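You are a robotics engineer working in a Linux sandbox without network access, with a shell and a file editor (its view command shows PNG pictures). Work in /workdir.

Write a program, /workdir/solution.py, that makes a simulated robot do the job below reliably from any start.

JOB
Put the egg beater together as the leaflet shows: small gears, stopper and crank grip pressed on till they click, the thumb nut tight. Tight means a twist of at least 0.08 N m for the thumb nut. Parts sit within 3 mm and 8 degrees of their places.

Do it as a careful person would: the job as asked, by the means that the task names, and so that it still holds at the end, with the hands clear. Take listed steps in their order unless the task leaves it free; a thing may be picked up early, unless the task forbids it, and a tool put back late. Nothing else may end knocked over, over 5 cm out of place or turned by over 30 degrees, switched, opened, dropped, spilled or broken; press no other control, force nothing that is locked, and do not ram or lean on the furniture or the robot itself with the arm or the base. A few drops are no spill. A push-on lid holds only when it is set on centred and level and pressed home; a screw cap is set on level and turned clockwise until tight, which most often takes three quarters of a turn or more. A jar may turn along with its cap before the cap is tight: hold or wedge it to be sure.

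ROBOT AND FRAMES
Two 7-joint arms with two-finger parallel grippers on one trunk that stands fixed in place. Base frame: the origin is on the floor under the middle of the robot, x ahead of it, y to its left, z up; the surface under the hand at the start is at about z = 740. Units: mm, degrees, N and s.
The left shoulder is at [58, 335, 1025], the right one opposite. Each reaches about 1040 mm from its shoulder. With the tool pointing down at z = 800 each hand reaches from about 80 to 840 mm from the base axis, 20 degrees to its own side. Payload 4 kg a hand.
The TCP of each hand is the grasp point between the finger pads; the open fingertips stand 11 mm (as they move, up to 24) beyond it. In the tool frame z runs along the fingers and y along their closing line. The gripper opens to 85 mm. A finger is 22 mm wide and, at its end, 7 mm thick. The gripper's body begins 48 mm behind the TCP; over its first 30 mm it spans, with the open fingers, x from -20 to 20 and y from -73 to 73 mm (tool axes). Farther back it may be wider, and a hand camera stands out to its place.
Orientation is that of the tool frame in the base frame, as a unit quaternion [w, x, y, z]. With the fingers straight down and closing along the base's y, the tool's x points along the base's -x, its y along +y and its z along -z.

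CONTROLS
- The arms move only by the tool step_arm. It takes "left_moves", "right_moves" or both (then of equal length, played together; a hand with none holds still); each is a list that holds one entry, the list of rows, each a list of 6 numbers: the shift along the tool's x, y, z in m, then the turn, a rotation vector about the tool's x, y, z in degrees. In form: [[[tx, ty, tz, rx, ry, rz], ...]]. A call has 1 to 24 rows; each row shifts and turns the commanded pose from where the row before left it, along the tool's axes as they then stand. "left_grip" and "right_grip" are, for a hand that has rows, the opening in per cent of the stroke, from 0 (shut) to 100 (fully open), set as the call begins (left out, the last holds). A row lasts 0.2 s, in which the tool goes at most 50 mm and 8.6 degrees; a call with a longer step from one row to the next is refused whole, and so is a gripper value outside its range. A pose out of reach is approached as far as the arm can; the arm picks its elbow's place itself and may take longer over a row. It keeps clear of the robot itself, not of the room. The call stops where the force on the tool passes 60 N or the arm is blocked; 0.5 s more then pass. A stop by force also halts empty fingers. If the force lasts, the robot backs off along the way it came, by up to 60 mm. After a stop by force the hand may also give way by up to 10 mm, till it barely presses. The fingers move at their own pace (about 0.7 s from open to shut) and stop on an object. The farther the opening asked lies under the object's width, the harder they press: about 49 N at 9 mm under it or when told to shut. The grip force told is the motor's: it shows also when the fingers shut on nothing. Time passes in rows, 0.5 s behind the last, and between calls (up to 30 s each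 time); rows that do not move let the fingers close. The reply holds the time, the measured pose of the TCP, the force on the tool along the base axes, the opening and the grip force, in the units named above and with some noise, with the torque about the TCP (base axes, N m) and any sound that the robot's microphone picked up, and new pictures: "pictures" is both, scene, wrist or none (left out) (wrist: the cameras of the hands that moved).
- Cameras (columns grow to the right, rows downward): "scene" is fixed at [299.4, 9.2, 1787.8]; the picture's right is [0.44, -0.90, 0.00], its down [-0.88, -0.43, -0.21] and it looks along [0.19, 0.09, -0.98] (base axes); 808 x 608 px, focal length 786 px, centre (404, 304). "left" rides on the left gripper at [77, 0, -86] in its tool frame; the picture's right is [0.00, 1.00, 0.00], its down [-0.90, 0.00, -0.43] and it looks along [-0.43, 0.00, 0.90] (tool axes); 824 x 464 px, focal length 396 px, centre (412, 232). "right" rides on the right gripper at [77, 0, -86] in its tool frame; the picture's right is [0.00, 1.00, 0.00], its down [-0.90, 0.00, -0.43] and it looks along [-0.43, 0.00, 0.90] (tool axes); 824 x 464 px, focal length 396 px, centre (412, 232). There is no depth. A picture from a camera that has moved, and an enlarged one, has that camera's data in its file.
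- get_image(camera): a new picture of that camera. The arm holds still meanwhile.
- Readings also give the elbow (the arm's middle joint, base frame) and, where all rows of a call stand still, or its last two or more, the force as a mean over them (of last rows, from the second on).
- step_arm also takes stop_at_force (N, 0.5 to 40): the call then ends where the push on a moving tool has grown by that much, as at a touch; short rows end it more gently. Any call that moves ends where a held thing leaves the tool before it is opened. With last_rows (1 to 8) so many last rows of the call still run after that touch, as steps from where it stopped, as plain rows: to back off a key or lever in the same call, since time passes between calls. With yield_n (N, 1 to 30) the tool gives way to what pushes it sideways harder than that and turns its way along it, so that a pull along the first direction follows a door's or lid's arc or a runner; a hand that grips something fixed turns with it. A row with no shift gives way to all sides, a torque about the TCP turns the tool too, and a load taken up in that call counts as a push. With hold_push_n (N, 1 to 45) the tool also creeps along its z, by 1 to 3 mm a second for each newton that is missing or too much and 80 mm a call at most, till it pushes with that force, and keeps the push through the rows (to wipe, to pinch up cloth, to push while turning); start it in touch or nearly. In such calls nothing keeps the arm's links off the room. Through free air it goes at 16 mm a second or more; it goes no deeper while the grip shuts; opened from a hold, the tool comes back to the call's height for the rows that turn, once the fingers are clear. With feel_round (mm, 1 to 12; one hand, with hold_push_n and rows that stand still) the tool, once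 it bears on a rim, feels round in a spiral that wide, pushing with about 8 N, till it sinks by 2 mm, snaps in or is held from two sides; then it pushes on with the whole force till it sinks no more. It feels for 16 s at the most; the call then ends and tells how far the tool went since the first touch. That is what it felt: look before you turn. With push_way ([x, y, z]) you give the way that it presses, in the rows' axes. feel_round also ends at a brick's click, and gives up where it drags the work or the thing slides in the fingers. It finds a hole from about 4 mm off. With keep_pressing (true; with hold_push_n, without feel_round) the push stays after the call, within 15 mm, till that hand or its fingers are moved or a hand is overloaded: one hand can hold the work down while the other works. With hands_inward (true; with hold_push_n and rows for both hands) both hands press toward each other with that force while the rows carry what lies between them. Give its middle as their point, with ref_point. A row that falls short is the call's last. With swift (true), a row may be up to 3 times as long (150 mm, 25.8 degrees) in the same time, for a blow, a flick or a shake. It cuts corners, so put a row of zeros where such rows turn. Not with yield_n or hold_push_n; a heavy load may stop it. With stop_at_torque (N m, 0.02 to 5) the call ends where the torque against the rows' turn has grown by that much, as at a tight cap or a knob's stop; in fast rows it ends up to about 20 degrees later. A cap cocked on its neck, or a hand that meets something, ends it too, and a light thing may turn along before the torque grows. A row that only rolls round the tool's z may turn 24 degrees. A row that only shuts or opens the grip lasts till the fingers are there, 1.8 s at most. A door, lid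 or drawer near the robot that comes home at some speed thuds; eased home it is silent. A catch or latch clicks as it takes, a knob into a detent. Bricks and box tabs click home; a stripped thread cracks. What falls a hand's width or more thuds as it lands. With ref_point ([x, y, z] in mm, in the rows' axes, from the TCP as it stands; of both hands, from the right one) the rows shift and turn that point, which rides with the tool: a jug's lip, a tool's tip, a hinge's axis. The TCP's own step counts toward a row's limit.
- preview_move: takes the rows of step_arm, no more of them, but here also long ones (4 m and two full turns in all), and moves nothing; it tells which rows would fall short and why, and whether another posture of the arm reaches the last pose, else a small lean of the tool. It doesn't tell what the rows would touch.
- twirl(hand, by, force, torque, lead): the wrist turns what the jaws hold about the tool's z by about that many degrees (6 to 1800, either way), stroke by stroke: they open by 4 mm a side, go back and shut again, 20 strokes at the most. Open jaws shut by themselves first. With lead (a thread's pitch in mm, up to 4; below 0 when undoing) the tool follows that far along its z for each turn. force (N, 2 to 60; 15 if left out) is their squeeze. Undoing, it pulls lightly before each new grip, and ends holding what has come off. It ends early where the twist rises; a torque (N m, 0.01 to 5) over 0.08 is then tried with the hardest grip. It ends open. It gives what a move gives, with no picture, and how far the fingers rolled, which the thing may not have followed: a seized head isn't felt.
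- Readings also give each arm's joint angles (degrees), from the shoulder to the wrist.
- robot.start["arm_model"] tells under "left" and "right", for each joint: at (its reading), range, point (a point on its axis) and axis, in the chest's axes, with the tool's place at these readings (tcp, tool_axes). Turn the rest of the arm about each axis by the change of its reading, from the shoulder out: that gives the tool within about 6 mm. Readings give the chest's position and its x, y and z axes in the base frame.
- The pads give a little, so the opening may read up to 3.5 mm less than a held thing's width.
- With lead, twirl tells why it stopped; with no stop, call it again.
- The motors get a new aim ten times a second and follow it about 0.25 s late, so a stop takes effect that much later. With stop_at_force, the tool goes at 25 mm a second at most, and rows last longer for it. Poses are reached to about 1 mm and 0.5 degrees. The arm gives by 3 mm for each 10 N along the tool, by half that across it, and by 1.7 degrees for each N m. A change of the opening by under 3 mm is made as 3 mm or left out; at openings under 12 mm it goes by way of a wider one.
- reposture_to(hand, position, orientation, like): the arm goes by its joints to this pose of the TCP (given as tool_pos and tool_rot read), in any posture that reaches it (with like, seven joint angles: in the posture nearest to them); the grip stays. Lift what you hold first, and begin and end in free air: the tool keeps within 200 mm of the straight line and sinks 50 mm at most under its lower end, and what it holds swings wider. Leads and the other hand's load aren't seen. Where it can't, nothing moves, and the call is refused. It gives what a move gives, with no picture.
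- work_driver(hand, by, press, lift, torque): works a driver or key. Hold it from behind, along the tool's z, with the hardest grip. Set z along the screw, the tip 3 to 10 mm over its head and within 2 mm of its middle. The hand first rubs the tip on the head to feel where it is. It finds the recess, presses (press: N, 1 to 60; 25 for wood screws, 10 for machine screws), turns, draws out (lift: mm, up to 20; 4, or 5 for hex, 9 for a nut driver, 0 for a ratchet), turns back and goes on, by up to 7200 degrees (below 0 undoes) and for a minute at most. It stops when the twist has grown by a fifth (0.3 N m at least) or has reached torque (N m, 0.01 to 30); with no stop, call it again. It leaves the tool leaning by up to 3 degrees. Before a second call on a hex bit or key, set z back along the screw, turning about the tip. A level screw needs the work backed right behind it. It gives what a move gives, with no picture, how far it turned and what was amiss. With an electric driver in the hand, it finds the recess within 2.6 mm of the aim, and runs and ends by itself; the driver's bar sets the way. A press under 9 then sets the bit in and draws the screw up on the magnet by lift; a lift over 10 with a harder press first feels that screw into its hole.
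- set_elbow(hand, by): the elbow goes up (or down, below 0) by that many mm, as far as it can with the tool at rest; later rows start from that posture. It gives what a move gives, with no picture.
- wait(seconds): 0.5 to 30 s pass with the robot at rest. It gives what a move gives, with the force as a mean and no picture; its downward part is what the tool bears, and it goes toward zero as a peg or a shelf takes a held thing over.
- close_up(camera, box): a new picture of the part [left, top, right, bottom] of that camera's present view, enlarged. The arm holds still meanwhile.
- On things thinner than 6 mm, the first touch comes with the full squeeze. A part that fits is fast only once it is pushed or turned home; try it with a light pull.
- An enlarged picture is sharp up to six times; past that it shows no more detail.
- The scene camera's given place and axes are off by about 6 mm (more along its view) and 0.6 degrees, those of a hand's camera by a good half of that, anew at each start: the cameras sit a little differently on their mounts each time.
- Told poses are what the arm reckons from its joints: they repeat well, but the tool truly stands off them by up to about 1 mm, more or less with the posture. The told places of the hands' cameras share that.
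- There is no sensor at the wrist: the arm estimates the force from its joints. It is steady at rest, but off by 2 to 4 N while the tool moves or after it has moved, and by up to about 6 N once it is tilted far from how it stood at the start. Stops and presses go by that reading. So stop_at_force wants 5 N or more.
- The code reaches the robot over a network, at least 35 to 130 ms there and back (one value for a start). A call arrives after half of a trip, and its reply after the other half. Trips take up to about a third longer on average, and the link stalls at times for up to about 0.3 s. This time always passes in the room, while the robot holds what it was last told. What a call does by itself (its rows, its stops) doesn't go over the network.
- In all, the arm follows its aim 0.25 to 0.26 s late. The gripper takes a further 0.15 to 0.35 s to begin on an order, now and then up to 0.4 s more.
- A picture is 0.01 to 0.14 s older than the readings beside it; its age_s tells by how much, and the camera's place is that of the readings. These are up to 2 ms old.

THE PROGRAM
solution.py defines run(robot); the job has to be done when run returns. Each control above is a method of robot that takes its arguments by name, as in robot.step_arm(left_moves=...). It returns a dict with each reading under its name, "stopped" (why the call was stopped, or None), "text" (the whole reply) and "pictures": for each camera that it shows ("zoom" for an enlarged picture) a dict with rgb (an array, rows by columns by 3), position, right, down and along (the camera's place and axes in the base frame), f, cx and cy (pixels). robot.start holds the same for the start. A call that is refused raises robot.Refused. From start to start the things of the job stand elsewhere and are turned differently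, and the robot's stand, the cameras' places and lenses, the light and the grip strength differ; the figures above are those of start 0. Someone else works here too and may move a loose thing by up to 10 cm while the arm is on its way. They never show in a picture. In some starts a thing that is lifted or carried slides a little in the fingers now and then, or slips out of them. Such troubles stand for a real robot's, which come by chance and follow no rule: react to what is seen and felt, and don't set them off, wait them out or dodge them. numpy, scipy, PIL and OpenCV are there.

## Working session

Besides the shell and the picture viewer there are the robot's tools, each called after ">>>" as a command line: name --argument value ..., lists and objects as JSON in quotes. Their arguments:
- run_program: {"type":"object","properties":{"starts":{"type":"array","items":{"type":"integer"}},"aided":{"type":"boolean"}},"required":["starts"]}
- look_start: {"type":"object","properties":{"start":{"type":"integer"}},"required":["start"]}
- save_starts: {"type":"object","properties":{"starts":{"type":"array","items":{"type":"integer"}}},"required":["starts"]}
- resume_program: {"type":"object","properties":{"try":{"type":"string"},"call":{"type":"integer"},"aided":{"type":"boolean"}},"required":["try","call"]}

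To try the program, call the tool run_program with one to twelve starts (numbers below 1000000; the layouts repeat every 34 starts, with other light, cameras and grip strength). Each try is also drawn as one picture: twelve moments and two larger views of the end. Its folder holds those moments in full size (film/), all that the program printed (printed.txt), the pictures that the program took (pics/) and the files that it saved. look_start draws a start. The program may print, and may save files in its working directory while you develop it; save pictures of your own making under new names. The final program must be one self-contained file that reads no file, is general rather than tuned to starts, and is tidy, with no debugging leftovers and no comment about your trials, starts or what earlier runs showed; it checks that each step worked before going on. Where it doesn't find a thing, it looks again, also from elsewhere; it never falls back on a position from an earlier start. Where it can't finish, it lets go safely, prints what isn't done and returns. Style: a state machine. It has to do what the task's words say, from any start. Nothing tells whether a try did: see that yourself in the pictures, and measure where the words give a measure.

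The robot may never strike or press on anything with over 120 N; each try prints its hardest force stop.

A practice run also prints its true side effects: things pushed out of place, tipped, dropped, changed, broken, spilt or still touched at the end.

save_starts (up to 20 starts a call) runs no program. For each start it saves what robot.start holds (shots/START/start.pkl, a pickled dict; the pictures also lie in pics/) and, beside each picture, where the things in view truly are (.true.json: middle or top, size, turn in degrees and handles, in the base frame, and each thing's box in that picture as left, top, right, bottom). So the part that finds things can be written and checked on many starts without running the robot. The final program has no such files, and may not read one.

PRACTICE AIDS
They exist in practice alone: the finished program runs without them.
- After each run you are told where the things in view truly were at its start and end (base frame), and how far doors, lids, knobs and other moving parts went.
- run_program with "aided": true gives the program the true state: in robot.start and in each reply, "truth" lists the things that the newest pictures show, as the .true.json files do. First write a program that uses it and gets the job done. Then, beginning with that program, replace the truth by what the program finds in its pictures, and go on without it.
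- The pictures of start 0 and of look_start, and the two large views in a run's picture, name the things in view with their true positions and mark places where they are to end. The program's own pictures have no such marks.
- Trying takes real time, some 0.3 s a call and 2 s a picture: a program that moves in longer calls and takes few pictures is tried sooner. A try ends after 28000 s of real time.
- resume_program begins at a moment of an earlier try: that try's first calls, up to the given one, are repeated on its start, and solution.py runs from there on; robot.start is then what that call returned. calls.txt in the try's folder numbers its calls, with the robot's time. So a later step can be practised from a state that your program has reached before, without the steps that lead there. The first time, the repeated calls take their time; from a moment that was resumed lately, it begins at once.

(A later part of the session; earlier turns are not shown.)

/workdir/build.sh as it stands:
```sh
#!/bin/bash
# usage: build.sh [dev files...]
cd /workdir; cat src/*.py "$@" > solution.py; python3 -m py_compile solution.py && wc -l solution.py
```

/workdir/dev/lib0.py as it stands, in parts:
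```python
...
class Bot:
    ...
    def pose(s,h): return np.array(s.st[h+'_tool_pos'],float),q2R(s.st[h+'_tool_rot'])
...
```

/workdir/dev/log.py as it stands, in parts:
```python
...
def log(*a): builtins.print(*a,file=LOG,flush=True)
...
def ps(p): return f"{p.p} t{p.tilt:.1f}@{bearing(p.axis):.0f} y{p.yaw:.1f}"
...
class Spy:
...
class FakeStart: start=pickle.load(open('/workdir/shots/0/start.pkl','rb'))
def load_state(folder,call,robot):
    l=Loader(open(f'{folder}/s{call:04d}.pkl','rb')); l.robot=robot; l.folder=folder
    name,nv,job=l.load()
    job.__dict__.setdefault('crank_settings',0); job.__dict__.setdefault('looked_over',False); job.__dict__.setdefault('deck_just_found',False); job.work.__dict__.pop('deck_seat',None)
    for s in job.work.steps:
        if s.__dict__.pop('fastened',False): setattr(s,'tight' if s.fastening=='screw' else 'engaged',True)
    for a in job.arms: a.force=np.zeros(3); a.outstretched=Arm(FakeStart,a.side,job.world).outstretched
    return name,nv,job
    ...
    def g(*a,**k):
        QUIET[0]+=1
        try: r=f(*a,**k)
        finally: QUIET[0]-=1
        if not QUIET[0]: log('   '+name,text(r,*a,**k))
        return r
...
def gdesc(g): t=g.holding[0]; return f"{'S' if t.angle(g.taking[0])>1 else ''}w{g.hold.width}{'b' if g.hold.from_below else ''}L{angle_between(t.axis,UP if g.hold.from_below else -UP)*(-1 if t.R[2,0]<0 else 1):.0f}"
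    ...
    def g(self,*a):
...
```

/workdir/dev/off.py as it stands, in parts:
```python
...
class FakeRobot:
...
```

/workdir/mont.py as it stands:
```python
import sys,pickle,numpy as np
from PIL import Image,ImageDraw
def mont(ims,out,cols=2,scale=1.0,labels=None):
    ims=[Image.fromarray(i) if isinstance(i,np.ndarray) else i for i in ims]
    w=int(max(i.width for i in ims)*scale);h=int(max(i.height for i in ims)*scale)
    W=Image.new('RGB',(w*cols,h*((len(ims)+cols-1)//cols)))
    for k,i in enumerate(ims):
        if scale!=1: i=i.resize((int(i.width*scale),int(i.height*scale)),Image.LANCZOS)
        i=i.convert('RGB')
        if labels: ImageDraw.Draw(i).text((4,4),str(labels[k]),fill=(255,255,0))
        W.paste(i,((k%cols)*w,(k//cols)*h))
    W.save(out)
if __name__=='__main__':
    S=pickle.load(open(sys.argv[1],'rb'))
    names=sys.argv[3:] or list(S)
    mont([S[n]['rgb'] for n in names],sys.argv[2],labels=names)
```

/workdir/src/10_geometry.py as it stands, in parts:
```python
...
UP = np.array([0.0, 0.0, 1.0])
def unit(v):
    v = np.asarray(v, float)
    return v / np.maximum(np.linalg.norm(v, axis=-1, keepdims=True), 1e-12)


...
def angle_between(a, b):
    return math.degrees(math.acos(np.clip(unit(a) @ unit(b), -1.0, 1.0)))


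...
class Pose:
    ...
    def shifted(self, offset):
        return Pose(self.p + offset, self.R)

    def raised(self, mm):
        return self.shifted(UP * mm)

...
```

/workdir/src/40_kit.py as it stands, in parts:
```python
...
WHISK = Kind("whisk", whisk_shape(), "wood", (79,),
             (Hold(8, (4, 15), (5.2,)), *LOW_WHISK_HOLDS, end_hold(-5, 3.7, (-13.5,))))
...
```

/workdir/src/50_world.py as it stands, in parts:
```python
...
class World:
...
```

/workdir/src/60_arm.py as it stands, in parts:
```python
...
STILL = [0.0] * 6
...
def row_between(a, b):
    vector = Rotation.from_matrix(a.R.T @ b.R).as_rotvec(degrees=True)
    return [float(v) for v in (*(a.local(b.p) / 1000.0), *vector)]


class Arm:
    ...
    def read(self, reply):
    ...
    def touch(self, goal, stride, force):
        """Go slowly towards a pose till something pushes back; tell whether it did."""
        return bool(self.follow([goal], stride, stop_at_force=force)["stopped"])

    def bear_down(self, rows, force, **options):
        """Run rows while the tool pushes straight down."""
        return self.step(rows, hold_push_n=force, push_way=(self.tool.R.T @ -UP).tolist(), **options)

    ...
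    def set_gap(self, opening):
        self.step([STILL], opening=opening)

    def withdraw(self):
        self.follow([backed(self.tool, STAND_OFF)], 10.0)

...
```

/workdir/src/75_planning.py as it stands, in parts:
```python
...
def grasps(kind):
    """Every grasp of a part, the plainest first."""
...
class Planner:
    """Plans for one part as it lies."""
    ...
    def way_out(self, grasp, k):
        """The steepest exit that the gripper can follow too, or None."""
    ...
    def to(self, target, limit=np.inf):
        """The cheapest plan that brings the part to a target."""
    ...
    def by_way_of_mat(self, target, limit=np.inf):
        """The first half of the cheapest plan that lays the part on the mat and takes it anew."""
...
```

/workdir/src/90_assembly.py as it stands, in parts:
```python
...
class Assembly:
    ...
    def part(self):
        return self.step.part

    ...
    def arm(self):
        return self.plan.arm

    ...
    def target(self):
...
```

```bash
cd /workdir && cat src/80_steps.py; cat src/72_lookout.py
```

```text
# ---------------------------------------------------------------------------
# The leaflet's steps
# ---------------------------------------------------------------------------

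@dataclass(eq=False)
class Step:
    """A part and its seat, which is a point of the part that an earlier step has put on.

    Heights count from the seat: the part first passes its host at entry, must find its way in at mouth, and comes
    to rest at rest. It is spun against the deck by spin and any multiple of period, and is loose sideways by play.
    """
    name: str
    kind: Kind
    host: "Step" = None
    seat: tuple = (0, 0, 0)
    entry: float = 0.0
    mouth: float = 0.0
    rest: float = 0.0
    play: float = 0.0
    spin: float = 0.0
    period: int = 15
    fastening: str = ""

    part: Thing = None
    done: bool = False
    engaged: bool = False
    tight: bool = False
    fastenings_tried: int = 0
    setbacks: int = 0
    grasps_tried: list = field(default_factory=list)

    @property
    def catch(self):
        """Below this height the part has found its way in."""
        return max(self.rest + 1.3, self.mouth - 2.5)

    @property
    def clicked(self):
        return self.engaged and self.fastening == "press"


def leaflet_steps():
    tub = Step("tub", TUB, done=True)
    deck = Step("deck on the tub", DECK, tub, (0, 0, DECK_OVER_TUB), 7.0, 6.0, play=2.0, period=360)
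    whisks = [Step(f"{which} whisk in its hole", WHISK, deck, (x, 0, 0), 62.0, 5.0)
              for which, x in (("first", WHISK_X), ("second", -WHISK_X))]
    gears = [Step(f"{which} small gear pressed on", GEAR, whisk, (0, 0, 4), 12.0, 12.0,
                  spin=15.0, period=30, fastening="press") for which, whisk in zip(("first", "second"), whisks)]
    stopper = Step("stopper pressed in", STOPPER, deck, (*FILLER, -5), 5.0, 5.0, fastening="press")
    wheel = Step("crank wheel on the post", WHEEL, deck, (0, 0, 4), 37.7, 27.7, period=360)
    collar = Step("collar on the post", COLLAR, deck, (0, 0, 23.4), 18.3, 8.3)
    nut = Step("thumb nut tight", NUT, deck, (0, 0, 32), 9.7, 9.7, rest=7.1, fastening="screw")
    grip = Step("crank grip pressed on", GRIP, wheel, (CRANK_LENGTH, 0, 20), 12.9, 12.9, fastening="press")
    return [tub, deck, *whisks, *gears, stopper, wheel, collar, nut, grip]


class Work:
    """The steps, and where what they have built stands."""

    def __init__(self, world, lookout):
        self.world, self.lookout = world, lookout
        self.steps = leaflet_steps()

    @property
    def base(self):
        """The top of the work: the deck once it is on, and the tub before."""
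        tub, deck = self.steps[:2]
        return deck.part if deck.done else tub.part

    def step_for(self, kind):
        return next(step for step in self.steps if step.kind is kind)

    def face_tub(self):
        """The deck fits either way round: choose so that pressing the stopper can't tip the tub off the mat."""
        tub = self.step_for(TUB).part
        tub.pose = max(tub.pose, tub.pose.spun(180),
                       key=lambda pose: np.min(MAT_HALF - np.abs(self.world.on_mat(pose.apply((*FILLER, 0)))[:2])))

    def seat(self, step, like=None):
        """Where a step's part belongs; with like, spun as near to that pose as it may be."""
        seat = Pose(step.host.part.pose.apply(step.seat), self.base.pose.spun(step.spin).R)
        if like is None:
            return seat
        turned = bearing((seat.R.T @ like.R)[:, 0])
        return seat.spun(turned - wrap(turned, step.period) * bool(step.kind.shape.spin_period))

    def offset(self, step):
        """How far a step's part is beside its seat, and how far above it."""
        x, y, z = step.part.pose.p - self.seat(step).p
        return math.hypot(x, y), z

    def has_caught(self, step):
        """Whether a step's part stands upright on the way down to its seat."""
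        aside, height = self.offset(step)
        highest = max(step.catch + 0.7, step.rest + 3.2)
        return aside < 2.4 + 1.5 * step.play and -3.0 < height < highest and step.part.pose.tilt < 7.0

    def deck_seat(self):
        """Where the deck belongs on the tub, the way round that it lies."""
        tub, deck = (step.part.pose for step in self.steps[:2])
        return min((tub.raised(DECK_OVER_TUB).spun(a) for a in (0, 180)), key=deck.angle)

    def covers_tub(self):
        deck, seat = self.step_for(DECK).part.pose, self.deck_seat()
        return deck.distance(seat) < 6.0 and deck.angle(seat) < 6.0

    def is_home(self, step):
        if step.kind is DECK and not self.covers_tub():
            return False
        steepest = min(5.0, math.degrees(2.5 / step.kind.shape.radius))
        return self.has_caught(step) and self.offset(step)[1] < 2.2 and step.part.pose.tilt < steepest

    def hangs_in_hole(self, step):
        """Whether a step's part is a whisk that reaches through the deck, however askew."""
        aside, height = self.offset(step)
        return step.kind in WHISKS and aside < 20.0 and height < 20.0 and step.part.pose.tilt < 55.0

    def build_in(self, step):
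        pose = step.part.pose
        step.part.pose = Pose((*pose.p[:2], self.seat(step).p[2]), frame(UP, pose.R[:, 0]))
        step.done = step.part.built_in = step.host.part.built_in = True
        if step.kind is GEAR:
            self.join(step.host, step)

    def join(self, whisk, gear):
        """From now on a whisk and the gear that is pressed on it are one part."""
        whisk.kind, whisk.spin, whisk.period = GEARED_WHISK, gear.spin, gear.period
        whisk.part.kind, whisk.part.pose = GEARED_WHISK, gear.part.pose.raised(-gear.seat[2])
        self.world.things.remove(gear.part)
        self.steps.remove(gear)

    def free_whisks(self):
        """The steps of the whisks that only lie in their holes, as the crank wheel is not yet over them."""
        covered = self.step_for(WHEEL).done
        return [step for step in self.steps if step.done and step.kind in WHISKS and not covered]

    def screens(self, but, also=None):
        things = [step.part for step in self.steps[1:] if step.done] + [also]
        return [(thing.shape, thing.pose) for thing in things if thing not in (but, None)]

    def move(self, pose, rider=None):
        """Take it that the deck is at a pose, with the tub under it, all that is built and a part that sits on it."""
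        tub, deck = (step.part for step in self.steps[:2])
        spin = turn(UP, pose.yaw - deck.pose.yaw)
        change = Pose(pose.p - spin @ deck.pose.p, spin)
        for thing in [step.part for step in self.steps[1:] if step.done] + [rider] * (rider is not None):
            thing.pose = change @ thing.pose
        tub.pose = deck.pose.raised(MAT - deck.pose.p[2])

    def track(self, views, rider=None, held=None):
        """Follow the deck as it is nudged about; tell whether the pictures show it."""
        deck = self.base
        if deck.kind is not DECK:
            return True
        start, screens = deck.pose.raised(MAT + DECK_OVER_TUB - deck.pose.p[2]), self.screens(deck, rider or held)
        pose, _ = fit_closely(deck.shape, start, views, 5.0, LEVEL, screens, 5)
        pose, merit = fit(deck.shape, pose, views, 1.5, UPRIGHT, screens)
        if merit > PLAIN:
            self.move(pose, rider)
        return merit > PLAIN

    def track_host(self, step, views):
        """Follow the part that carries a step's seat, which has some play on the deck."""
        host = step.host.part
        if host is not self.base:
            pose, merit = fit_closely(host.shape, host.pose, views, 2.5, LEVEL, self.screens(host, step.part), 4)
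            if merit > (0.7 if host.kind is WHEEL else LIKELY):
                if np.linalg.norm(pose.apply(step.seat) - host.pose.apply(step.seat)) < 4.0:
                    host.pose = pose

    def track_tub(self):
        """Look in under the deck for the tub, as the one may have been moved without the other."""
        tub, deck = (step.part for step in self.steps[:2])
        views, screens = self.lookout.views_round(tub, low=True), [(deck.shape, deck.pose)]
        pose, merit = fit_closely(tub.shape, tub.pose, views, 5.0, LEVEL, screens)
        if merit < 0.6:
            poses = [tub.pose.spun(a) for a in range(-90, 90, 5)]
            found, _ = find_large(TUB, poses, level_shifts(110, 110, 5), views, screens)
            pose, merit = fit_closely(tub.shape, found.pose, views, 3.0, LEVEL, screens)
        if merit > 0.6:
            tub.pose = pose

    def track_crank(self, views, rider=None):
        """Follow the crank wheel as it turns on its post; as one tooth looks like the next, try several."""
        step, grip = self.step_for(WHEEL), self.step_for(GRIP)
        if step.done:
            wheel, screens = step.part, self.screens(step.part, rider)
            found = [fit(wheel.shape, wheel.pose.spun(a), views, 1.5, LEVEL, screens) for a in range(-45, 46, 3)]
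            pose, merit = max(found, key=lambda result: result[1] - 0.001 * result[0].angle(wheel.pose))
            if merit > PLAIN:
                wheel.pose = pose
            if grip.done:
                grip.part.pose = self.seat(grip)

    def crank_turn(self):
        """How far the crank points away from where the leaflet shows it."""
        return wrap(self.step_for(WHEEL).part.pose.yaw - self.base.pose.yaw, 360)

    def has_risen(self, view, held):
        """Whether a picture shows the deck lifted along with a held part."""
        deck = self.base
        pose, merit = fit_closely(deck.shape, deck.pose, [view], 7.0, FREE, self.screens(deck, held))
        return merit > PLAIN and pose.apply(deck.pose.local(held.pose.p))[2] - held.pose.p[2] > 1.8

    def rides_on_rim(self, views, rider=None):
        """Whether pictures from two sides show the deck up on the tub's rim."""
        deck = self.base
        if deck.kind is not DECK:
            return False
        pose, merit = fit_closely(deck.shape, deck.pose, views, 7.0, FREE, self.screens(deck, rider), 4)
        if merit > 0.6 and pose.p[2] > MAT + DECK_OVER_TUB + 2.3:
            self.move(pose, rider)
            return True
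        return False

    def find(self, rider=None):
        """Look for the deck from farther off, as it has been moved."""
        deck = self.base
        if deck.kind is DECK:
            views = self.lookout.views_round(deck, distance=230.0)
            poses = [deck.pose.spun(a) for a in range(-60, 61, 3)]
            plate, merit = find_large(PLATE, poses, level_shifts(130, 130, 6), views)
            if merit > PLAIN:
                self.move(plate.pose, rider)
            if not (self.track(views, rider) or self.rides_on_rim(views, rider)):
                raise Trouble("the deck is not to be seen on the tub")


# ---------------------------------------------------------------------------
# Keeping the world up to date with the hands' cameras
# ---------------------------------------------------------------------------

class Lookout:
    FIRST_LOOKS = ((570, 150), (570, -120), (420, 0), (680, 0))
    SWEEP = ((-120, 170), (-20, 370), (140, 150))
    SWEEP_OFFSETS = ((0, 0), (90, -90), (-70, 80), (60, 110))
    SWEEP_DISTANCE = 420.0
    CALIBRATION_LOOKS = ((0, 0, -90, 300), (30, 180, -90, 240), (30, 90, -30, 220), (0, 0, 0, 260),
                         (30, 180, 60, 220), (30, 270, -150, 260), (15, 0, -120, 200))

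    def __init__(self, world, arms):
        self.world, self.arms = world, arms
        self.views = []
        self.sweeps = 0

    def arms_for(self, point):
        """The arms: an empty one first, else the one on the point's side."""
        return sorted(self.arms, key=lambda arm: (arm.load is not None, np.linalg.norm(arm.shoulder - point)))

    def look_down(self, arm, point):
        move_to_view(arm, point, self.SWEEP_DISTANCE, overhead)
        self.views.append(arm.look())

    def find_mat(self):
        for x, y in self.FIRST_LOOKS:
            self.look_down(self.arms[0], np.array([x, y, MAT]))
            if len(self.views) > 1:
                poses = [Pose((520, -30, TABLE)).spun(a) for a in range(-10, 11, 2)]
                mat, merit = find_large(MAT_KIND, poses, level_shifts(180, 240, 8), self.views)
                if merit > LIKELY:
                    self.world.things.append(mat)
                    return
        raise Trouble("the mat is not to be seen")

    def sweep(self):
        """Look down on all of the work area, each time from other places."""
        mat = self.world.the(MAT_KIND)
        ahead, aside = self.SWEEP_OFFSETS[self.sweeps % len(self.SWEEP_OFFSETS)]
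        self.sweeps += 1
        for arm in self.arms:
            for x, y in self.SWEEP:
                with contextlib.suppress(OutOfReach):
                    self.look_down(arm, mat.pose.apply((x + ahead, (y + aside) * arm.outward, MAT_THICKNESS)))
            own = [view for view in self.views if view.lens is arm.lens]
            if own:
                learn_cast(own, mat)

    def find_anew(self, kind, poses, shifts, least=PLAIN):
        """Search the pictures for a large thing; what was known of it stands if it doesn't show."""
        known = self.world.the(kind)
        if known is not None and kind is not MAT_KIND:
            pose, merit = fit(kind.shape, known.pose, self.views, 10.0, LEVEL, tolerance=2.5)
            if merit > 0.8:
                known.pose = pose
                return
        found, merit = find_large(kind, poses, shifts, self.views)
        if merit > least and known is not None:
            known.pose = found.pose
        elif merit > least:
            self.world.things.append(found)

    def find_furnishings(self):
        """Find the large things that are not built in, and the mat anew now that its ends have been seen."""
        mat = self.world.the(MAT_KIND)
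        self.find_anew(MAT_KIND, [mat.pose], level_shifts(16, 160, 4), LIKELY)
        self.find_anew(LEAFLET, [(mat.pose @ Pose((240, 0, 0))).spun(a) for a in range(-14, 15, 2)],
                       level_shifts(56, 220, 7), LIKELY)
        for kind, height in ((STAND, MAT_THICKNESS), (DECK, MAT_THICKNESS + 11.0), (TUB, MAT_THICKNESS)):
            if not any(thing.built_in for thing in self.world.all(kind)):
                self.find_anew(kind, [mat.pose.raised(height).spun(a) for a in range(0, 180, 6)],
                               level_shifts(240, 400, 8))

    def survey(self):
        """Take the first look at the table."""
        self.world.things, self.views = [], []
        self.find_mat()
        for _ in self.SWEEP_OFFSETS:
            self.sweep()
            self.find_furnishings()
            if all(self.world.the(kind) for kind in (LEAFLET, STAND, DECK, TUB)):
                return
        if not (self.world.the(TUB) and (self.world.the(DECK) or self.world.the(STAND))):
            raise Trouble("the tub or the deck is not to be seen")

    def look_afresh(self, lost):
        """Sweep the table again; forget a lost part, and the other loose ones that are no longer where they were."""
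        self.views = []
        self.sweep()
        self.world.things = [thing for thing in self.world.things if thing.built_in or not thing.kind.holds
                             or (thing is not lost and self.still_shows(thing))]

    def still_shows(self, thing):
        views = best_views(self.views, thing.middle, self.world, (thing,))[:3]
        screens = self.world.screens(thing.middle, (thing,))
        return bool(views) and fit(thing.shape, thing.pose, views, 3.0, LEVEL, screens)[1] > PLAIN

    def calibrate(self, arm):
        """Learn how the arm's camera sits, from the deck or the stand."""
        targets = self.world.all(DECK) + self.world.all(STAND)
        for target in sorted(targets, key=lambda thing: np.linalg.norm(thing.pose.p - arm.shoulder)):
            views = []
            for slant, azimuth, roll, distance in self.CALIBRATION_LOOKS:
                with contextlib.suppress(OutOfReach):
                    move_to_view(arm, target.middle, distance, towards(slanted(slant, azimuth), roll), target)
                    views.append(arm.look())
            if len(views) > 4:
                pose, merit = calibrate(target.shape, target.pose, views)
                if merit > 0.7:
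                    target.pose = pose
                    return
                arm.lens.mount = Pose()
        raise Trouble(f"the {arm.side} camera could not be calibrated")

    def missing(self, wanted):
        """The kinds of wanted part that are not all known, the plainest first, and how many of each."""
        kinds = sorted(dict.fromkeys(wanted), key=lambda kind: (kind.colours == "grey", -kind.shape.radius))
        counts = [(kind, wanted.count(kind) - len(self.world.loose(kind))) for kind in kinds]
        return [(kind, count) for kind, count in counts if count > 0]

    def take_stock(self, wanted):
        """Find the wanted parts; look closely at doubtful ones, and again from elsewhere for missing ones."""
        phantoms = []
        self.find_furnishings()
        for sweep in range(len(self.SWEEP_OFFSETS) - 1):
            if sweep:
                self.sweep()
            doubtful = []
            for kind, count in self.missing(wanted):
                found = find_parts(kind, count, self.views, self.world, [p for p in phantoms if p.kind is kind])
                self.world.things += [thing for thing, _ in found]
                doubtful += [thing for thing, merit in found if merit < 0.8]
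            for thing in doubtful:
                if not self.inspect(thing, 15.0):
                    self.world.things.remove(thing)
                    phantoms.append(thing)
            if not self.missing(wanted):
                return

    def views_round(self, thing, spread=None, distance=175.0, low=False):
        """Pictures of a thing from two sides; with a spread, enlarged to that much round it."""
        views, point, size = [], thing.middle, thing.shape.radius
        for arm in self.arms_for(point):
            with contextlib.suppress(OutOfReach):
                while len(views) < 2:
                    move_to_view(arm, point, distance + size, apart_from(views, low), thing)
                    views.append(arm.look() if spread is None else arm.look(point, size + spread))
        if not views:
            raise OutOfReach(f"no camera can be brought to the {thing.kind.name}")
        return views

    def inspect(self, thing, spread):
        """Find out just how a loose part lies; tell whether it is there."""
        views = self.views_round(thing, spread)
        if thing.kind is DECK:
            pose, merit = fit_closely(thing.shape, thing.pose, views, 6.0, UPRIGHT, tries=3)
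            if merit > 0.75:
                thing.pose = pose
                return True
        found, merit = recognise(thing.kind, thing.middle, spread, views, self.world, (thing,))
        if merit > PLAIN:
            thing.pose = found.pose
        return merit > PLAIN
```

```bash
cd /workdir && cat dev/off.py dev/sub.py; nproc; cat > /tmp/alt.py <<'E'
import sys
exec(open('/workdir/dev/off.py').read())
import dataclasses
def go(folder,call):
    name,nv,job=load_state('/workdir/runs/'+folder,call,FakeRobot(0))
    job.relaying=False
    out=f'{folder}@{call} {name} part {ps(job.part.pose)}'
    allg=list(grasps(WHISK)); real=grasps
    for label,keep in (('all',lambda g:True),('nocage',lambda g:g.hold.width!=26)):
        globals()['grasps']=lambda kind,keep=keep:[g for g in real(kind) if keep(g)]
        t0=time.time(); pl=Planner(job.part,job.arms); target=job.target()
        d=pl.to(target); r=pl.by_way_of_mat(target,np.inf if d is None else d.cost-1)
        f=lambda p: p and f"{p.arm.side[0]} {gdesc(p.grasp)} d{p.grasp.hold.depths} {p.cost:.1f} way {p.way_out[2]:.2f} tilt {angle_between((pl.pose@p.taking).axis,-UP):.0f}"
        out+=f'\n   {label}: direct {f(d)} | relay {f(r)} t{time.time()-t0:.0f}'
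        globals()['grasps']=real
    print(out,flush=True)
go(sys.argv[1],int(sys.argv[2]))
E
for a in "033_start100 187" "033_start72 192" "043_start102 172" "043_start118 154" "043_start118 213" "043_start119 188"; do python3 /tmp/alt.py $a & done; wait
```

```text
# offline: exec(open('/workdir/dev/off.py').read())
OFFLINE=True
exec(open('/workdir/dev/vt.py').read()); load_all(); load('dev/log.py')
class FakeRobot:
    Refused=RuntimeError
    def __init__(s,n=0): s.start=pickle.load(open(f'/workdir/shots/{n%34}/start.pkl','rb'))
def rundir(n,s=None): return sorted(glob.glob(f'/workdir/runs/{n:03d}_start{"*" if s is None else s}'))[0]
def state(d,call): return load_state(d,call,FakeRobot())[2]
def show(views,things,out='/workdir/v/a.png',cols=2,scale=1.0,tol=0.3): mont([draw(v,[(t.shape,t.pose) for t in things],tol) for v in views],out,cols,scale,[v.n for v in views])
import re
def stock(d):
    l=Loader(open(d+'/stock.pkl','rb')); l.robot=FakeRobot(); l.folder=d; job=l.load()[2]
    for m in list(re.finditer(r'fit (deck|whisk stand) v\[(.*?)\] L',open(d+'/log.txt').read())):
        th=job.world.the(KINDS[m[1]]); V=[load_view(d,n) for n in eval(m[2])]; lens=job.arms[V[0].side=='right'].lens
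        for v in V: v.lens=lens
        th.pose=calibrate(th.shape,Pose((*th.pose.p[:2],759 if th.kind is DECK else 748)).spun(th.pose.yaw),V)[0]
    return job
def cases(kinds=None,runs=(14,)):
    for d in sorted(sum([glob.glob(f'/workdir/runs/{r:03d}_*') for r in runs],[])):
        if not os.path.exists(d+'/parts.pkl'): continue
        job=stock(d)
        for name,t,ns in pickle.load(open(d+'/parts.pkl','rb')):
            if kinds is None or KINDS[name] in kinds:
                V=[load_view(d,n) for n in ns]
                for v in V: v.lens=job.arms[v.side=='right'].lens
                yield d,job,KINDS[name],t,V
def sub(p,a,b,n=1):
    p='/workdir/'+p; s=open(p).read(); assert s.count(a)>=1,(p,a); open(p,'w').write(s.replace(a,b,n))
2
043_start118@154 choose_grasp part [ 726.89 -179.01  771.53] t79.8@133 y34.5
   all: direct None | relay r w26bL-90 d(-26, -36) 8.5 way 1.00 tilt 15 t3
   nocage: direct None | relay None t0
043_start118@213 choose_grasp part [ 837.45 -316.13  758.47] t138.9@56 y-57.0
   all: direct None | relay r w26bL60 d(-26, -36) 8.6 way 1.00 tilt 30 t4
   nocage: direct None | relay None t0
043_start119@188 choose_grasp part [ 630.62 -232.66  775.49] t69.3@162 y27.8
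   all: direct None | relay r w26bL-90 d(-26, -36) 7.3 way 1.00 tilt 23 t6
   nocage: direct None | relay None t0
033_start100@187 choose_grasp part [ 773.45 -149.87  763.87] t91.3@-10 y83.8
   all: direct None | relay r w26bL75 d(-26, -36) 6.5 way 1.00 tilt 14 t5
   nocage: direct None | relay r w48bL-80 d(8.5,) 7.3 way 1.00 tilt 19 t2
033_start72@192 choose_grasp part [ 841.88 -369.33  755.58] t150.4@114 y55.9
   all: direct None | relay r w26bL60 d(-26, -36) 6.2 way 1.00 tilt 33 t7
   nocage: direct None | relay r w48bL-70 d(8.5,) 7.3 way 1.00 tilt 41 t3
043_start102@172 choose_grasp part [602.12   7.88 772.28] t79.7@172 y5.6
   all: direct None | relay r w26bL-90 d(-26, -36) 6.8 way 1.00 tilt 16 t7
   nocage: direct None | relay l w48bL-90 d(8.5,) 14.7 way 1.00 tilt 20 t3
```

```bash
cd /workdir && cat > dev/hook0.py <<'E'

def mk(robot,side):
    spy=Spy(robot); spy.start=dict(robot.start)
    arm=Arm(FakeStart,side,World()); arm.robot=spy; arm.read(spy.wait(hand=side,seconds=0.5) if False else spy.step_arm(**{side+'_moves':[[STILL]]}))
    return arm
def snap(arm,name):
    p=arm.robot.close_up(camera=arm.side,box=[212,170,612,464])['pictures']['zoom']
    cv2.imwrite(f'x_{name}.png',p['rgb'][...,::-1]); log(name,arm.tool.p,'gap',arm.gap,'F',arm.force)
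E
cat > dev/hook1.py <<'E'

def run(robot):
    arm=mk(robot,'right'); snap(arm,'0'); log(arm.tool.R)
    goal=arm.tool.raised(-40.0)
    for k,force in enumerate((8.0,8.0,12.0)):
        arm.touch(goal,2.0,force); snap(arm,f'1{k}')
    arm.set_gap(36.0); snap(arm,'2')
    arm.withdraw(); snap(arm,'3')
    arm.set_gap(0.0); snap(arm,'4')
E
./build.sh dev/log.py dev/hook0.py dev/hook1.py
```

```text
2890 solution.py
```

>>> resume_program --try "runs/047_start340" --call 175

```text
start 340: the program ran to its end; ended at 319 s after 14 calls; force stops 0; side effects: none; picture: runs/048_start340/film.png
truly, at the start (base frame, mm): beater tub middle [529.0, -38.0, 788.0], turned -92.0 degrees; gear deck middle [594.0, 241.0, 774.0], turned -143.0 degrees; whisk head middle [624.0, 5.0, 767.0], turned -88.0 degrees; whisk head middle [449.0, -182.0, 767.0], turned 39.0 degrees; crank wheel middle [379.0, 58.0, 764.0], turned 28.0 degrees; steel collar middle [420.0, -25.0, 751.0], turned 99.0 degrees; small gear middle [658.0, -154.0, 754.0], turned -179.0 degrees; small gear middle [343.0, -57.0, 754.0], turned 85.0 degrees; thumb nut middle [361.0, 266.0, 756.0], turned 154.0 degrees; crank grip middle [323.0, 171.0, 754.0], turned 139.0 degrees; filler stopper middle [338.0, -221.0, 757.0], turned -103.0 degrees; whisk stand middle [592.0, -275.0, 782.0], turned -92.0 degrees; egg beater board middle [499.0, -37.0, 744.0], turned -92.0 degrees; red napkin middle [556.0, -572.0, 756.0], its own corners [[517.0, -600.0, 741.0], [461.0, -535.0, 741.0], [537.0, -476.0, 750.0], [666.0, -662.0, 741.0]], 27% lying open
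truly, at the end (base frame, mm): beater tub middle [529.0, -38.0, 788.0], turned -92.0 degrees; gear deck middle [528.0, -38.0, 848.0], turned -92.0 degrees; whisk head middle [526.0, 168.0, 767.0], turned -167.0 degrees; whisk head middle [449.0, -182.0, 767.0], turned 39.0 degrees; crank wheel middle [379.0, 58.0, 764.0], turned 28.0 degrees; steel collar middle [420.0, -25.0, 751.0], turned 99.0 degrees; small gear middle [658.0, -154.0, 754.0], turned -179.0 degrees; small gear middle [343.0, -56.0, 754.0], turned 85.0 degrees; thumb nut middle [361.0, 266.0, 756.0], turned 154.0 degrees; crank grip middle [322.0, 171.0, 754.0], turned 140.0 degrees; filler stopper middle [338.0, -221.0, 757.0], turned -103.0 degrees; egg beater board middle [499.0, -37.0, 744.0], turned -92.0 degrees; egg beater leaflet middle [852.0, -27.0, 873.0], turned -91.0 degrees; egg carrier middle [575.0, 575.0, 770.0], turned -90.0 degrees; whisk stand middle [592.0, -275.0, 782.0], turned -92.0 degrees
```

```bash
cd /workdir && cp v/final_2.py solution.py; cat > /tmp/xs.py <<'E'
import sys,glob; sys.path.insert(0,'/workdir')
from mont import mont
from PIL import Image
d=glob.glob(f'/workdir/runs/{int(sys.argv[1]):03d}_*')[0]
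fs=sorted(glob.glob(d+'/x_*.png')); ims=[]
for f in fs:
    i=Image.open(f).convert('RGB'); i.thumbnail((400,300)); ims.append(i)
mont(ims,'/workdir/v/b.png',4,1.0,[f.split('x_')[-1][:-4] for f in fs])
E
python3 /tmp/xs.py 48; cut -c1-200 runs/048_start340/log.txt
```

```text
0 [545.3 153.5 808.8] gap 27.1 F [ 0.6 -1.4 -3.2]
[[-0.   -0.97  0.25]
 [-0.98  0.05  0.19]
 [-0.19 -0.25 -0.95]]
   #3 step_arm r {'stop_at_f': 8.0} -> [545.8 153.3 783.6] F[ 1.2 -1.1 -1. ] M[0.06 0.14 0.29] gap 26.8 g38.6 TOUCH 
10 [545.8 153.3 783.6] gap 26.8 F [ 1.2 -1.1 -1. ]
   #5 step_arm r {'stop_at_f': 8.0} -> [545.8 153.7 783.6] F[ 2.  -0.7 -2. ] M[0.1  0.23 0.27] gap 26.8 g38.7 TOUCH 
11 [545.8 153.7 783.6] gap 26.8 F [ 2.  -0.7 -2. ]
   #7 step_arm r {'stop_at_f': 12.0} -> [546.7 154.9 786.2] F[ 1.3 -0.7  3.9] M[ 0.12 -0.11  0.  ] gap 21.6 g38.5 TOUCH 
12 [546.7 154.9 786.2] gap 21.6 F [ 1.3 -0.7  3.9]
   #9 step_arm r {'right_gri': 42.4} -> [544.6 153.8 784.6] F[ 0.3 -1.5  1.8] M[0.32 0.08 0.16] gap 36.0 g0.1  
2 [544.6 153.8 784.6] gap 36.0 F [ 0.3 -1.5  1.8]
3 [533.7 146.  826.8] gap 36.0 F [ 1.1 -1.  -2.3]
   #13 step_arm r {'right_gri': 0.0} -> [533.8 146.  826.4] F[ 1.1 -1.1 -2.4] M[0.21 0.06 0.04] gap 0.0 g31.3  
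4 [533.8 146.  826.4] gap 0.0 F [ 1.1 -1.1 -2.4]
```

View /workdir/v/b.png

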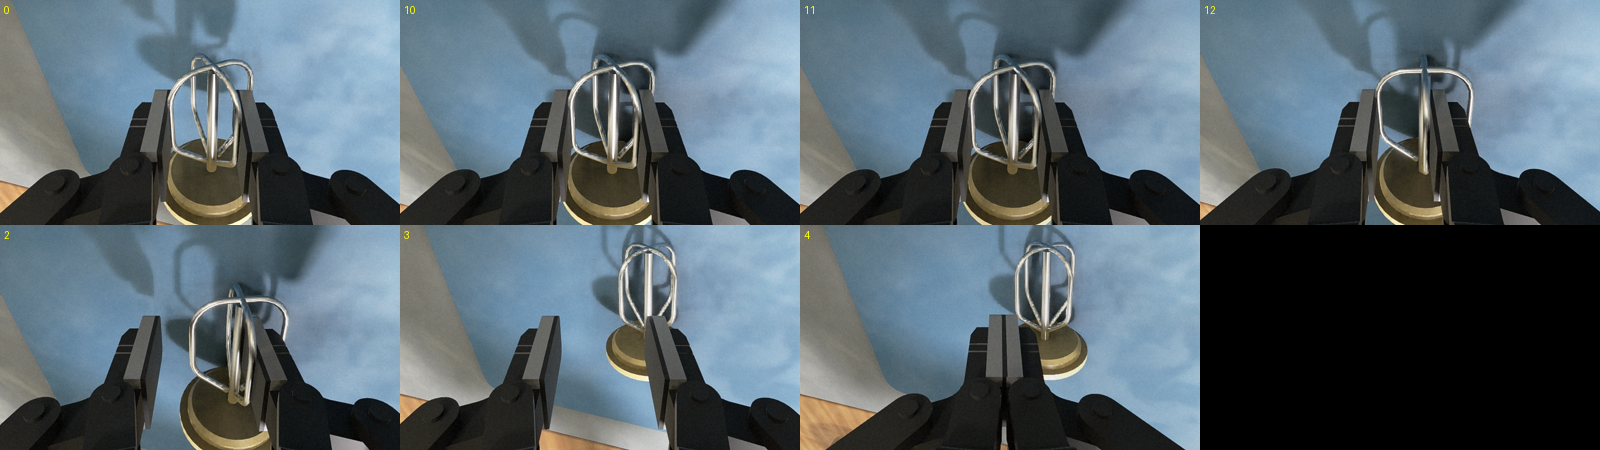

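```bash
cd /workdir && for f in runs/0{33,43,45}_start*/log.txt; do awk -v f=$f '/^== lay_down/{on=($0~/whisk/); if(on) printf "\n%s %s:", f, w; next} /^== pick/{w=$0; sub(/.*cost [0-9.]+ /,"",w); sub(/ .*/,"",w)} /^==/{on=0} on&&/height/{printf " %s",$2} on&&/TOUCH/{printf " T"}' $f; done | sed 's/runs.//; s/.log.txt//'; echo
cat > dev/hook1.py <<'E'

def run(robot):
    arm=mk(robot,'right'); snap(arm,'0'); log(arm.tool.R)
    top=arm.tool
    arm.set_gap(0.0); snap(arm,'1')
    arm.set_gap(50.0); snap(arm,'2')
    arm.touch(top.raised(-45.0),2.0,6.0); snap(arm,'3')
    arm.go([arm.tool.raised(45.0)],5.0); snap(arm,'4')
    arm.set_gap(0.0); snap(arm,'5')
E
./build.sh dev/log.py dev/hook0.py dev/hook1.py
```

```text
033_start100 w26bL75: T 2.91 T 3.08 T 3.22
033_start101 w9L90: T 3.24 T 2.81 T 2.08
033_start72 w26bL60: T 6.33 T 6.01 T 5.59
033_start89 w9L90: T 3.59 T 3.18 T 1.80
033_start91 w9L90:
033_start91 w9L90: T 6.21 T 5.62 T 2.97
043_start102 w26bL-90: T 2.43 T 1.93 T -0.18
043_start118 w26bL-90: T 2.11 T 0.20
043_start118 w26bL60: T 6.51 T 5.33
043_start119 w26bL-90:
043_start127 w9L90: T 0.82
043_start128 w9L90: T 0.68
043_start133 w9L90: T 3.02 T 3.08 T 3.04
045_start252 w9L90: T 2.92 T 2.41 T 1.48
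045_start253 w9L90: T 2.13 T 1.79 T 1.17
045_start259 w9L90: T 0.32
045_start261 w9L90: T 4.41 T 4.02 T 3.49
045_start262 w9L90: T 2.89 T 1.75 T 1.52
2890 solution.py
```

>>> resume_program --try "runs/047_start340" --call 180

```text
start 340: the program ran to its end; ended at 330 s after 12 calls; force stops 0; side effects: beater whisk0 is still touched; picture: runs/049_start340/film.png
truly, at the start (base frame, mm): beater tub middle [529.0, -38.0, 788.0], turned -92.0 degrees; gear deck middle [594.0, 241.0, 774.0], turned -143.0 degrees; whisk head middle [624.0, 5.0, 767.0], turned -88.0 degrees; whisk head middle [449.0, -182.0, 767.0], turned 39.0 degrees; crank wheel middle [379.0, 58.0, 764.0], turned 28.0 degrees; steel collar middle [420.0, -25.0, 751.0], turned 99.0 degrees; small gear middle [658.0, -154.0, 754.0], turned -179.0 degrees; small gear middle [343.0, -57.0, 754.0], turned 85.0 degrees; thumb nut middle [361.0, 266.0, 756.0], turned 154.0 degrees; crank grip middle [323.0, 171.0, 754.0], turned 139.0 degrees; filler stopper middle [338.0, -221.0, 757.0], turned -103.0 degrees; whisk stand middle [592.0, -275.0, 782.0], turned -92.0 degrees; egg beater board middle [499.0, -37.0, 744.0], turned -92.0 degrees; red napkin middle [556.0, -572.0, 756.0], its own corners [[517.0, -600.0, 741.0], [461.0, -535.0, 741.0], [537.0, -476.0, 750.0], [666.0, -662.0, 741.0]], 27% lying open
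truly, at the end (base frame, mm): beater tub middle [528.0, -38.0, 788.0], turned -91.0 degrees; gear deck middle [528.0, -39.0, 848.0], turned -91.0 degrees; whisk head middle [522.0, 166.0, 819.0], turned -170.0 degrees; whisk head middle [449.0, -182.0, 767.0], turned 39.0 degrees; crank wheel middle [379.0, 58.0, 764.0], turned 28.0 degrees; steel collar middle [420.0, -25.0, 751.0], turned 99.0 degrees; small gear middle [658.0, -154.0, 754.0], turned -179.0 degrees; small gear middle [343.0, -57.0, 754.0], turned 85.0 degrees; thumb nut middle [361.0, 266.0, 756.0], turned 154.0 degrees; crank grip middle [322.0, 171.0, 754.0], turned 140.0 degrees; filler stopper middle [338.0, -221.0, 757.0], turned -103.0 degrees; egg beater board middle [499.0, -37.0, 744.0], turned -92.0 degrees; egg beater leaflet middle [852.0, -27.0, 873.0], turned -91.0 degrees; egg carrier middle [575.0, 575.0, 770.0], turned -90.0 degrees; whisk stand middle [592.0, -275.0, 782.0], turned -92.0 degrees
```

```bash
cd /workdir && cp v/final_2.py solution.py; python3 /tmp/xs.py 49; cut -c1-200 runs/049_start340/log.txt
```

```text
0 [520.4 148.9 817.1] gap 36.0 F [-0.8 -3.4 -4.1]
[[ 0.02 -0.8   0.6 ]
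 [-0.97  0.12  0.19]
 [-0.22 -0.59 -0.78]]
   #3 step_arm r {'right_gri': 0.0} -> [520.4 148.9 816.9] F[-0.8 -3.4 -3.9] M[ 0.52 -0.41  0.42] gap 21.6 g39.1  
1 [520.4 148.9 816.9] gap 21.6 F [-0.8 -3.4 -3.9]
   #5 step_arm r {'right_gri': 58.8} -> [520.4 148.9 816.9] F[-0.9 -3.3 -4.1] M[ 0.52 -0.41  0.42] gap 49.9 g0.0  
2 [520.4 148.9 816.9] gap 49.9 F [-0.9 -3.3 -4.1]
   #7 step_arm r {'stop_at_f': 6.0} -> [520.5 149.4 788.7] F[ 2.  -0.8 -1.2] M[0.26 0.12 0.38] gap 49.9 g0.1 TOUCH 
3 [520.5 149.4 788.7] gap 49.9 F [ 2.  -0.8 -1.2]
4 [520.  149.2 833.4] gap 49.9 F [-1.1 -1.5 -2.6]
   #11 step_arm r {'right_gri': 0.0} -> [520.  149.  832.9] F[-1.1 -1.5 -2.3] M[ 0.39 -0.25 -0.04] gap 21.6 g38.1  
5 [520.  149.  832.9] gap 21.6 F [-1.1 -1.5 -2.3]
```

View /workdir/v/b.png

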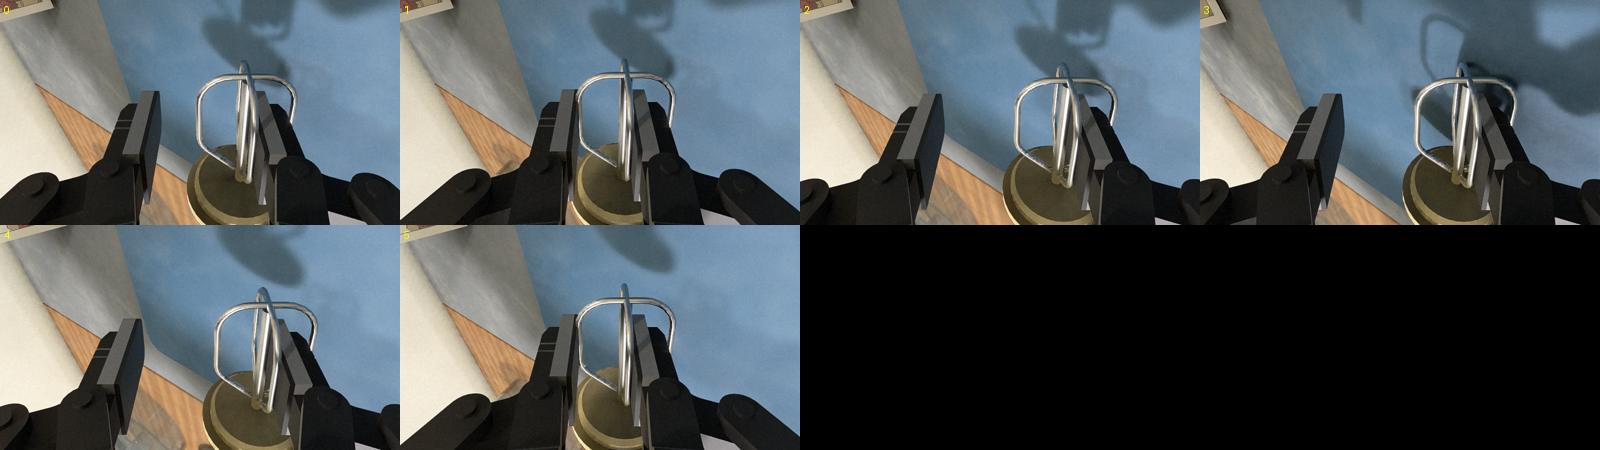

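```bash
cd /workdir && for a in "33 100 187" "33 72 192" "43 102 172" "43 118 154" "43 118 213" "43 119 188"; do set -- $a; echo "$a: $(sed -n "/== pick @$3/,/== locate/p" runs/0$1_start$2/log.txt | grep -o "gap [0-9.]*" | tr '\n' ' ')"; done
cat > dev/hook1.py <<'E'

def run(robot):
    arm=mk(robot,'right'); snap(arm,'00'); log(arm.tool.R)
    for k,side in enumerate((-1,1)):
        arm.set_gap(60.0)
        arm.touch(arm.tool.raised(-60.0),2.0,6.0); snap(arm,f'{k}1')
        way=side*unit(arm.tool.R[:,1]*(1,1,0))
        poses=[arm.tool.shifted(way*mm) for mm in range(0,25,2)]
        arm.bear_down([row_between(a,b) for a,b in zip(poses,poses[1:])],4.0); snap(arm,f'{k}2')
        arm.withdraw(); snap(arm,f'{k}3')
        arm.set_gap(0.0); snap(arm,f'{k}4')
        if arm.gap<2: break
E
./build.sh dev/log.py dev/hook0.py dev/hook1.py
```

```text
33 100 187: gap 36.4 gap 36.4 gap 27.6 gap 27.6 gap 27.6 gap 27.6 gap 36.4 
33 72 192: gap 36.4 gap 36.4 gap 36.4 gap 28.0 gap 28.0 gap 28.0 gap 28.0 gap 35.6 
43 102 172: gap 36.0 gap 36.0 gap 28.4 gap 28.0 gap 28.0 gap 27.2 gap 35.6 
43 118 154: gap 36.0 gap 36.0 gap 28.3 gap 28.1 gap 27.1 gap 35.5 
43 118 213: gap 36.0 gap 36.4 gap 26.4 gap 26.4 gap 26.4 gap 26.4 gap 35.5 
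43 119 188: gap 36.4 gap 36.4 gap 27.6 gap 13.9 
2893 solution.py
```

>>> resume_program --try "runs/047_start340" --call 180

```text
start 340: the program ran to its end; ended at 344 s after 20 calls; force stops 0; side effects: beater whisk0 is still touched; picture: runs/050_start340/film.png
truly, at the start (base frame, mm): beater tub middle [529.0, -38.0, 788.0], turned -92.0 degrees; gear deck middle [594.0, 241.0, 774.0], turned -143.0 degrees; whisk head middle [624.0, 5.0, 767.0], turned -88.0 degrees; whisk head middle [449.0, -182.0, 767.0], turned 39.0 degrees; crank wheel middle [379.0, 58.0, 764.0], turned 28.0 degrees; steel collar middle [420.0, -25.0, 751.0], turned 99.0 degrees; small gear middle [658.0, -154.0, 754.0], turned -179.0 degrees; small gear middle [343.0, -57.0, 754.0], turned 85.0 degrees; thumb nut middle [361.0, 266.0, 756.0], turned 154.0 degrees; crank grip middle [323.0, 171.0, 754.0], turned 139.0 degrees; filler stopper middle [338.0, -221.0, 757.0], turned -103.0 degrees; whisk stand middle [592.0, -275.0, 782.0], turned -92.0 degrees; egg beater board middle [499.0, -37.0, 744.0], turned -92.0 degrees; red napkin middle [556.0, -572.0, 756.0], its own corners [[517.0, -600.0, 741.0], [461.0, -535.0, 741.0], [537.0, -476.0, 750.0], [666.0, -662.0, 741.0]], 27% lying open
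truly, at the end (base frame, mm): beater tub middle [528.0, -40.0, 788.0], turned -91.0 degrees; gear deck middle [529.0, -40.0, 848.0], turned -91.0 degrees; whisk head middle [469.0, 151.0, 795.0], turned -172.0 degrees; whisk head middle [449.0, -182.0, 767.0], turned 39.0 degrees; crank wheel middle [379.0, 58.0, 764.0], turned 28.0 degrees; steel collar middle [420.0, -25.0, 751.0], turned 99.0 degrees; small gear middle [658.0, -154.0, 754.0], turned -179.0 degrees; small gear middle [343.0, -57.0, 754.0], turned 85.0 degrees; thumb nut middle [361.0, 266.0, 756.0], turned 154.0 degrees; crank grip middle [323.0, 169.0, 754.0], turned 156.0 degrees; filler stopper middle [338.0, -221.0, 757.0], turned -103.0 degrees; egg beater board middle [499.0, -37.0, 744.0], turned -92.0 degrees; egg carrier middle [575.0, 575.0, 770.0], turned -90.0 degrees; egg beater leaflet middle [852.0, -27.0, 873.0], turned -91.0 degrees; whisk stand middle [592.0, -275.0, 782.0], turned -92.0 degrees
```

```bash
cd /workdir && cp v/final_2.py solution.py; python3 /tmp/xs.py 50; cut -c1-200 runs/050_start340/log.txt
```

```text
00 [520.4 148.9 817.1] gap 36.0 F [-0.8 -3.4 -4.1]
[[ 0.02 -0.8   0.6 ]
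 [-0.97  0.12  0.19]
 [-0.22 -0.59 -0.78]]
   #3 step_arm r {'right_gri': 70.6} -> [520.4 148.9 817. ] F[-0.8 -3.3 -4.1] M[ 0.51 -0.41  0.41] gap 60.0 g0.1  
   #4 step_arm r {'stop_at_f': 6.0} -> [520.1 149.4 790.2] F[ 0.8 -2.1  0.4] M[0.27 0.18 0.28] gap 60.0 g0.0 TOUCH 
01 [520.1 149.4 790.2] gap 60.0 F [ 0.8 -2.1  0.4]
   #6 step_arm r {'hold_push': 4.0} -> [541.2 149.3 790. ] F[-3.6  4.   4.1] M[-0.64  0.15 -0.44] gap 60.0 g0.6  
02 [541.2 149.3 790. ] gap 60.0 F [-3.6  4.   4.1]
03 [516.5 137.3 822.5] gap 60.0 F [-1.4 -2.6 -0.9]
   #10 step_arm r {'right_gri': 0.0} -> [516.7 137.5 822.1] F[-1.4 -2.4 -0.5] M[ 0.37 -0.12  0.26] gap 21.6 g38.6  
04 [516.7 137.5 822.1] gap 21.6 F [-1.4 -2.4 -0.5]
   #12 step_arm r {'right_gri': 70.6} -> [516.7 137.5 822.1] F[-1.3 -2.5 -0.8] M[ 0.38 -0.11  0.26] gap 60.0 g0.2  
   #13 step_arm r {'stop_at_f': 6.0} -> [517.1 138.4 789.7] F[-0.3 -3.8 -0.9] M[ 0.48 -0.06  0.33] gap 60.0 g0.0 TOUCH 
11 [517.1 138.4 789.7] gap 60.0 F [-0.3 -3.8 -0.9]
   #15 step_arm r {'hold_push': 4.0} -> [492.3 142.6 776.4] F[ 0.4 -2.1  1.3] M[ 0.45 -0.14  0.32] gap 61.6 g0.0  
12 [492.3 142.6 776.4] gap 61.6 F [ 0.4 -2.1  1.3]
13 [466.6 133.3 809.7] gap 60.0 F [-0.5 -2.3 -1.5]
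   #19 step_arm r {'right_gri': 0.0} -> [466.6 133.5 809.6] F[-0.6 -2.2 -1.1] M[ 0.25 -0.13  0.2 ] gap 21.6 g38.6  
14 [466.6 133.5 809.6] gap 21.6 F [-0.6 -2.2 -1.1]
```

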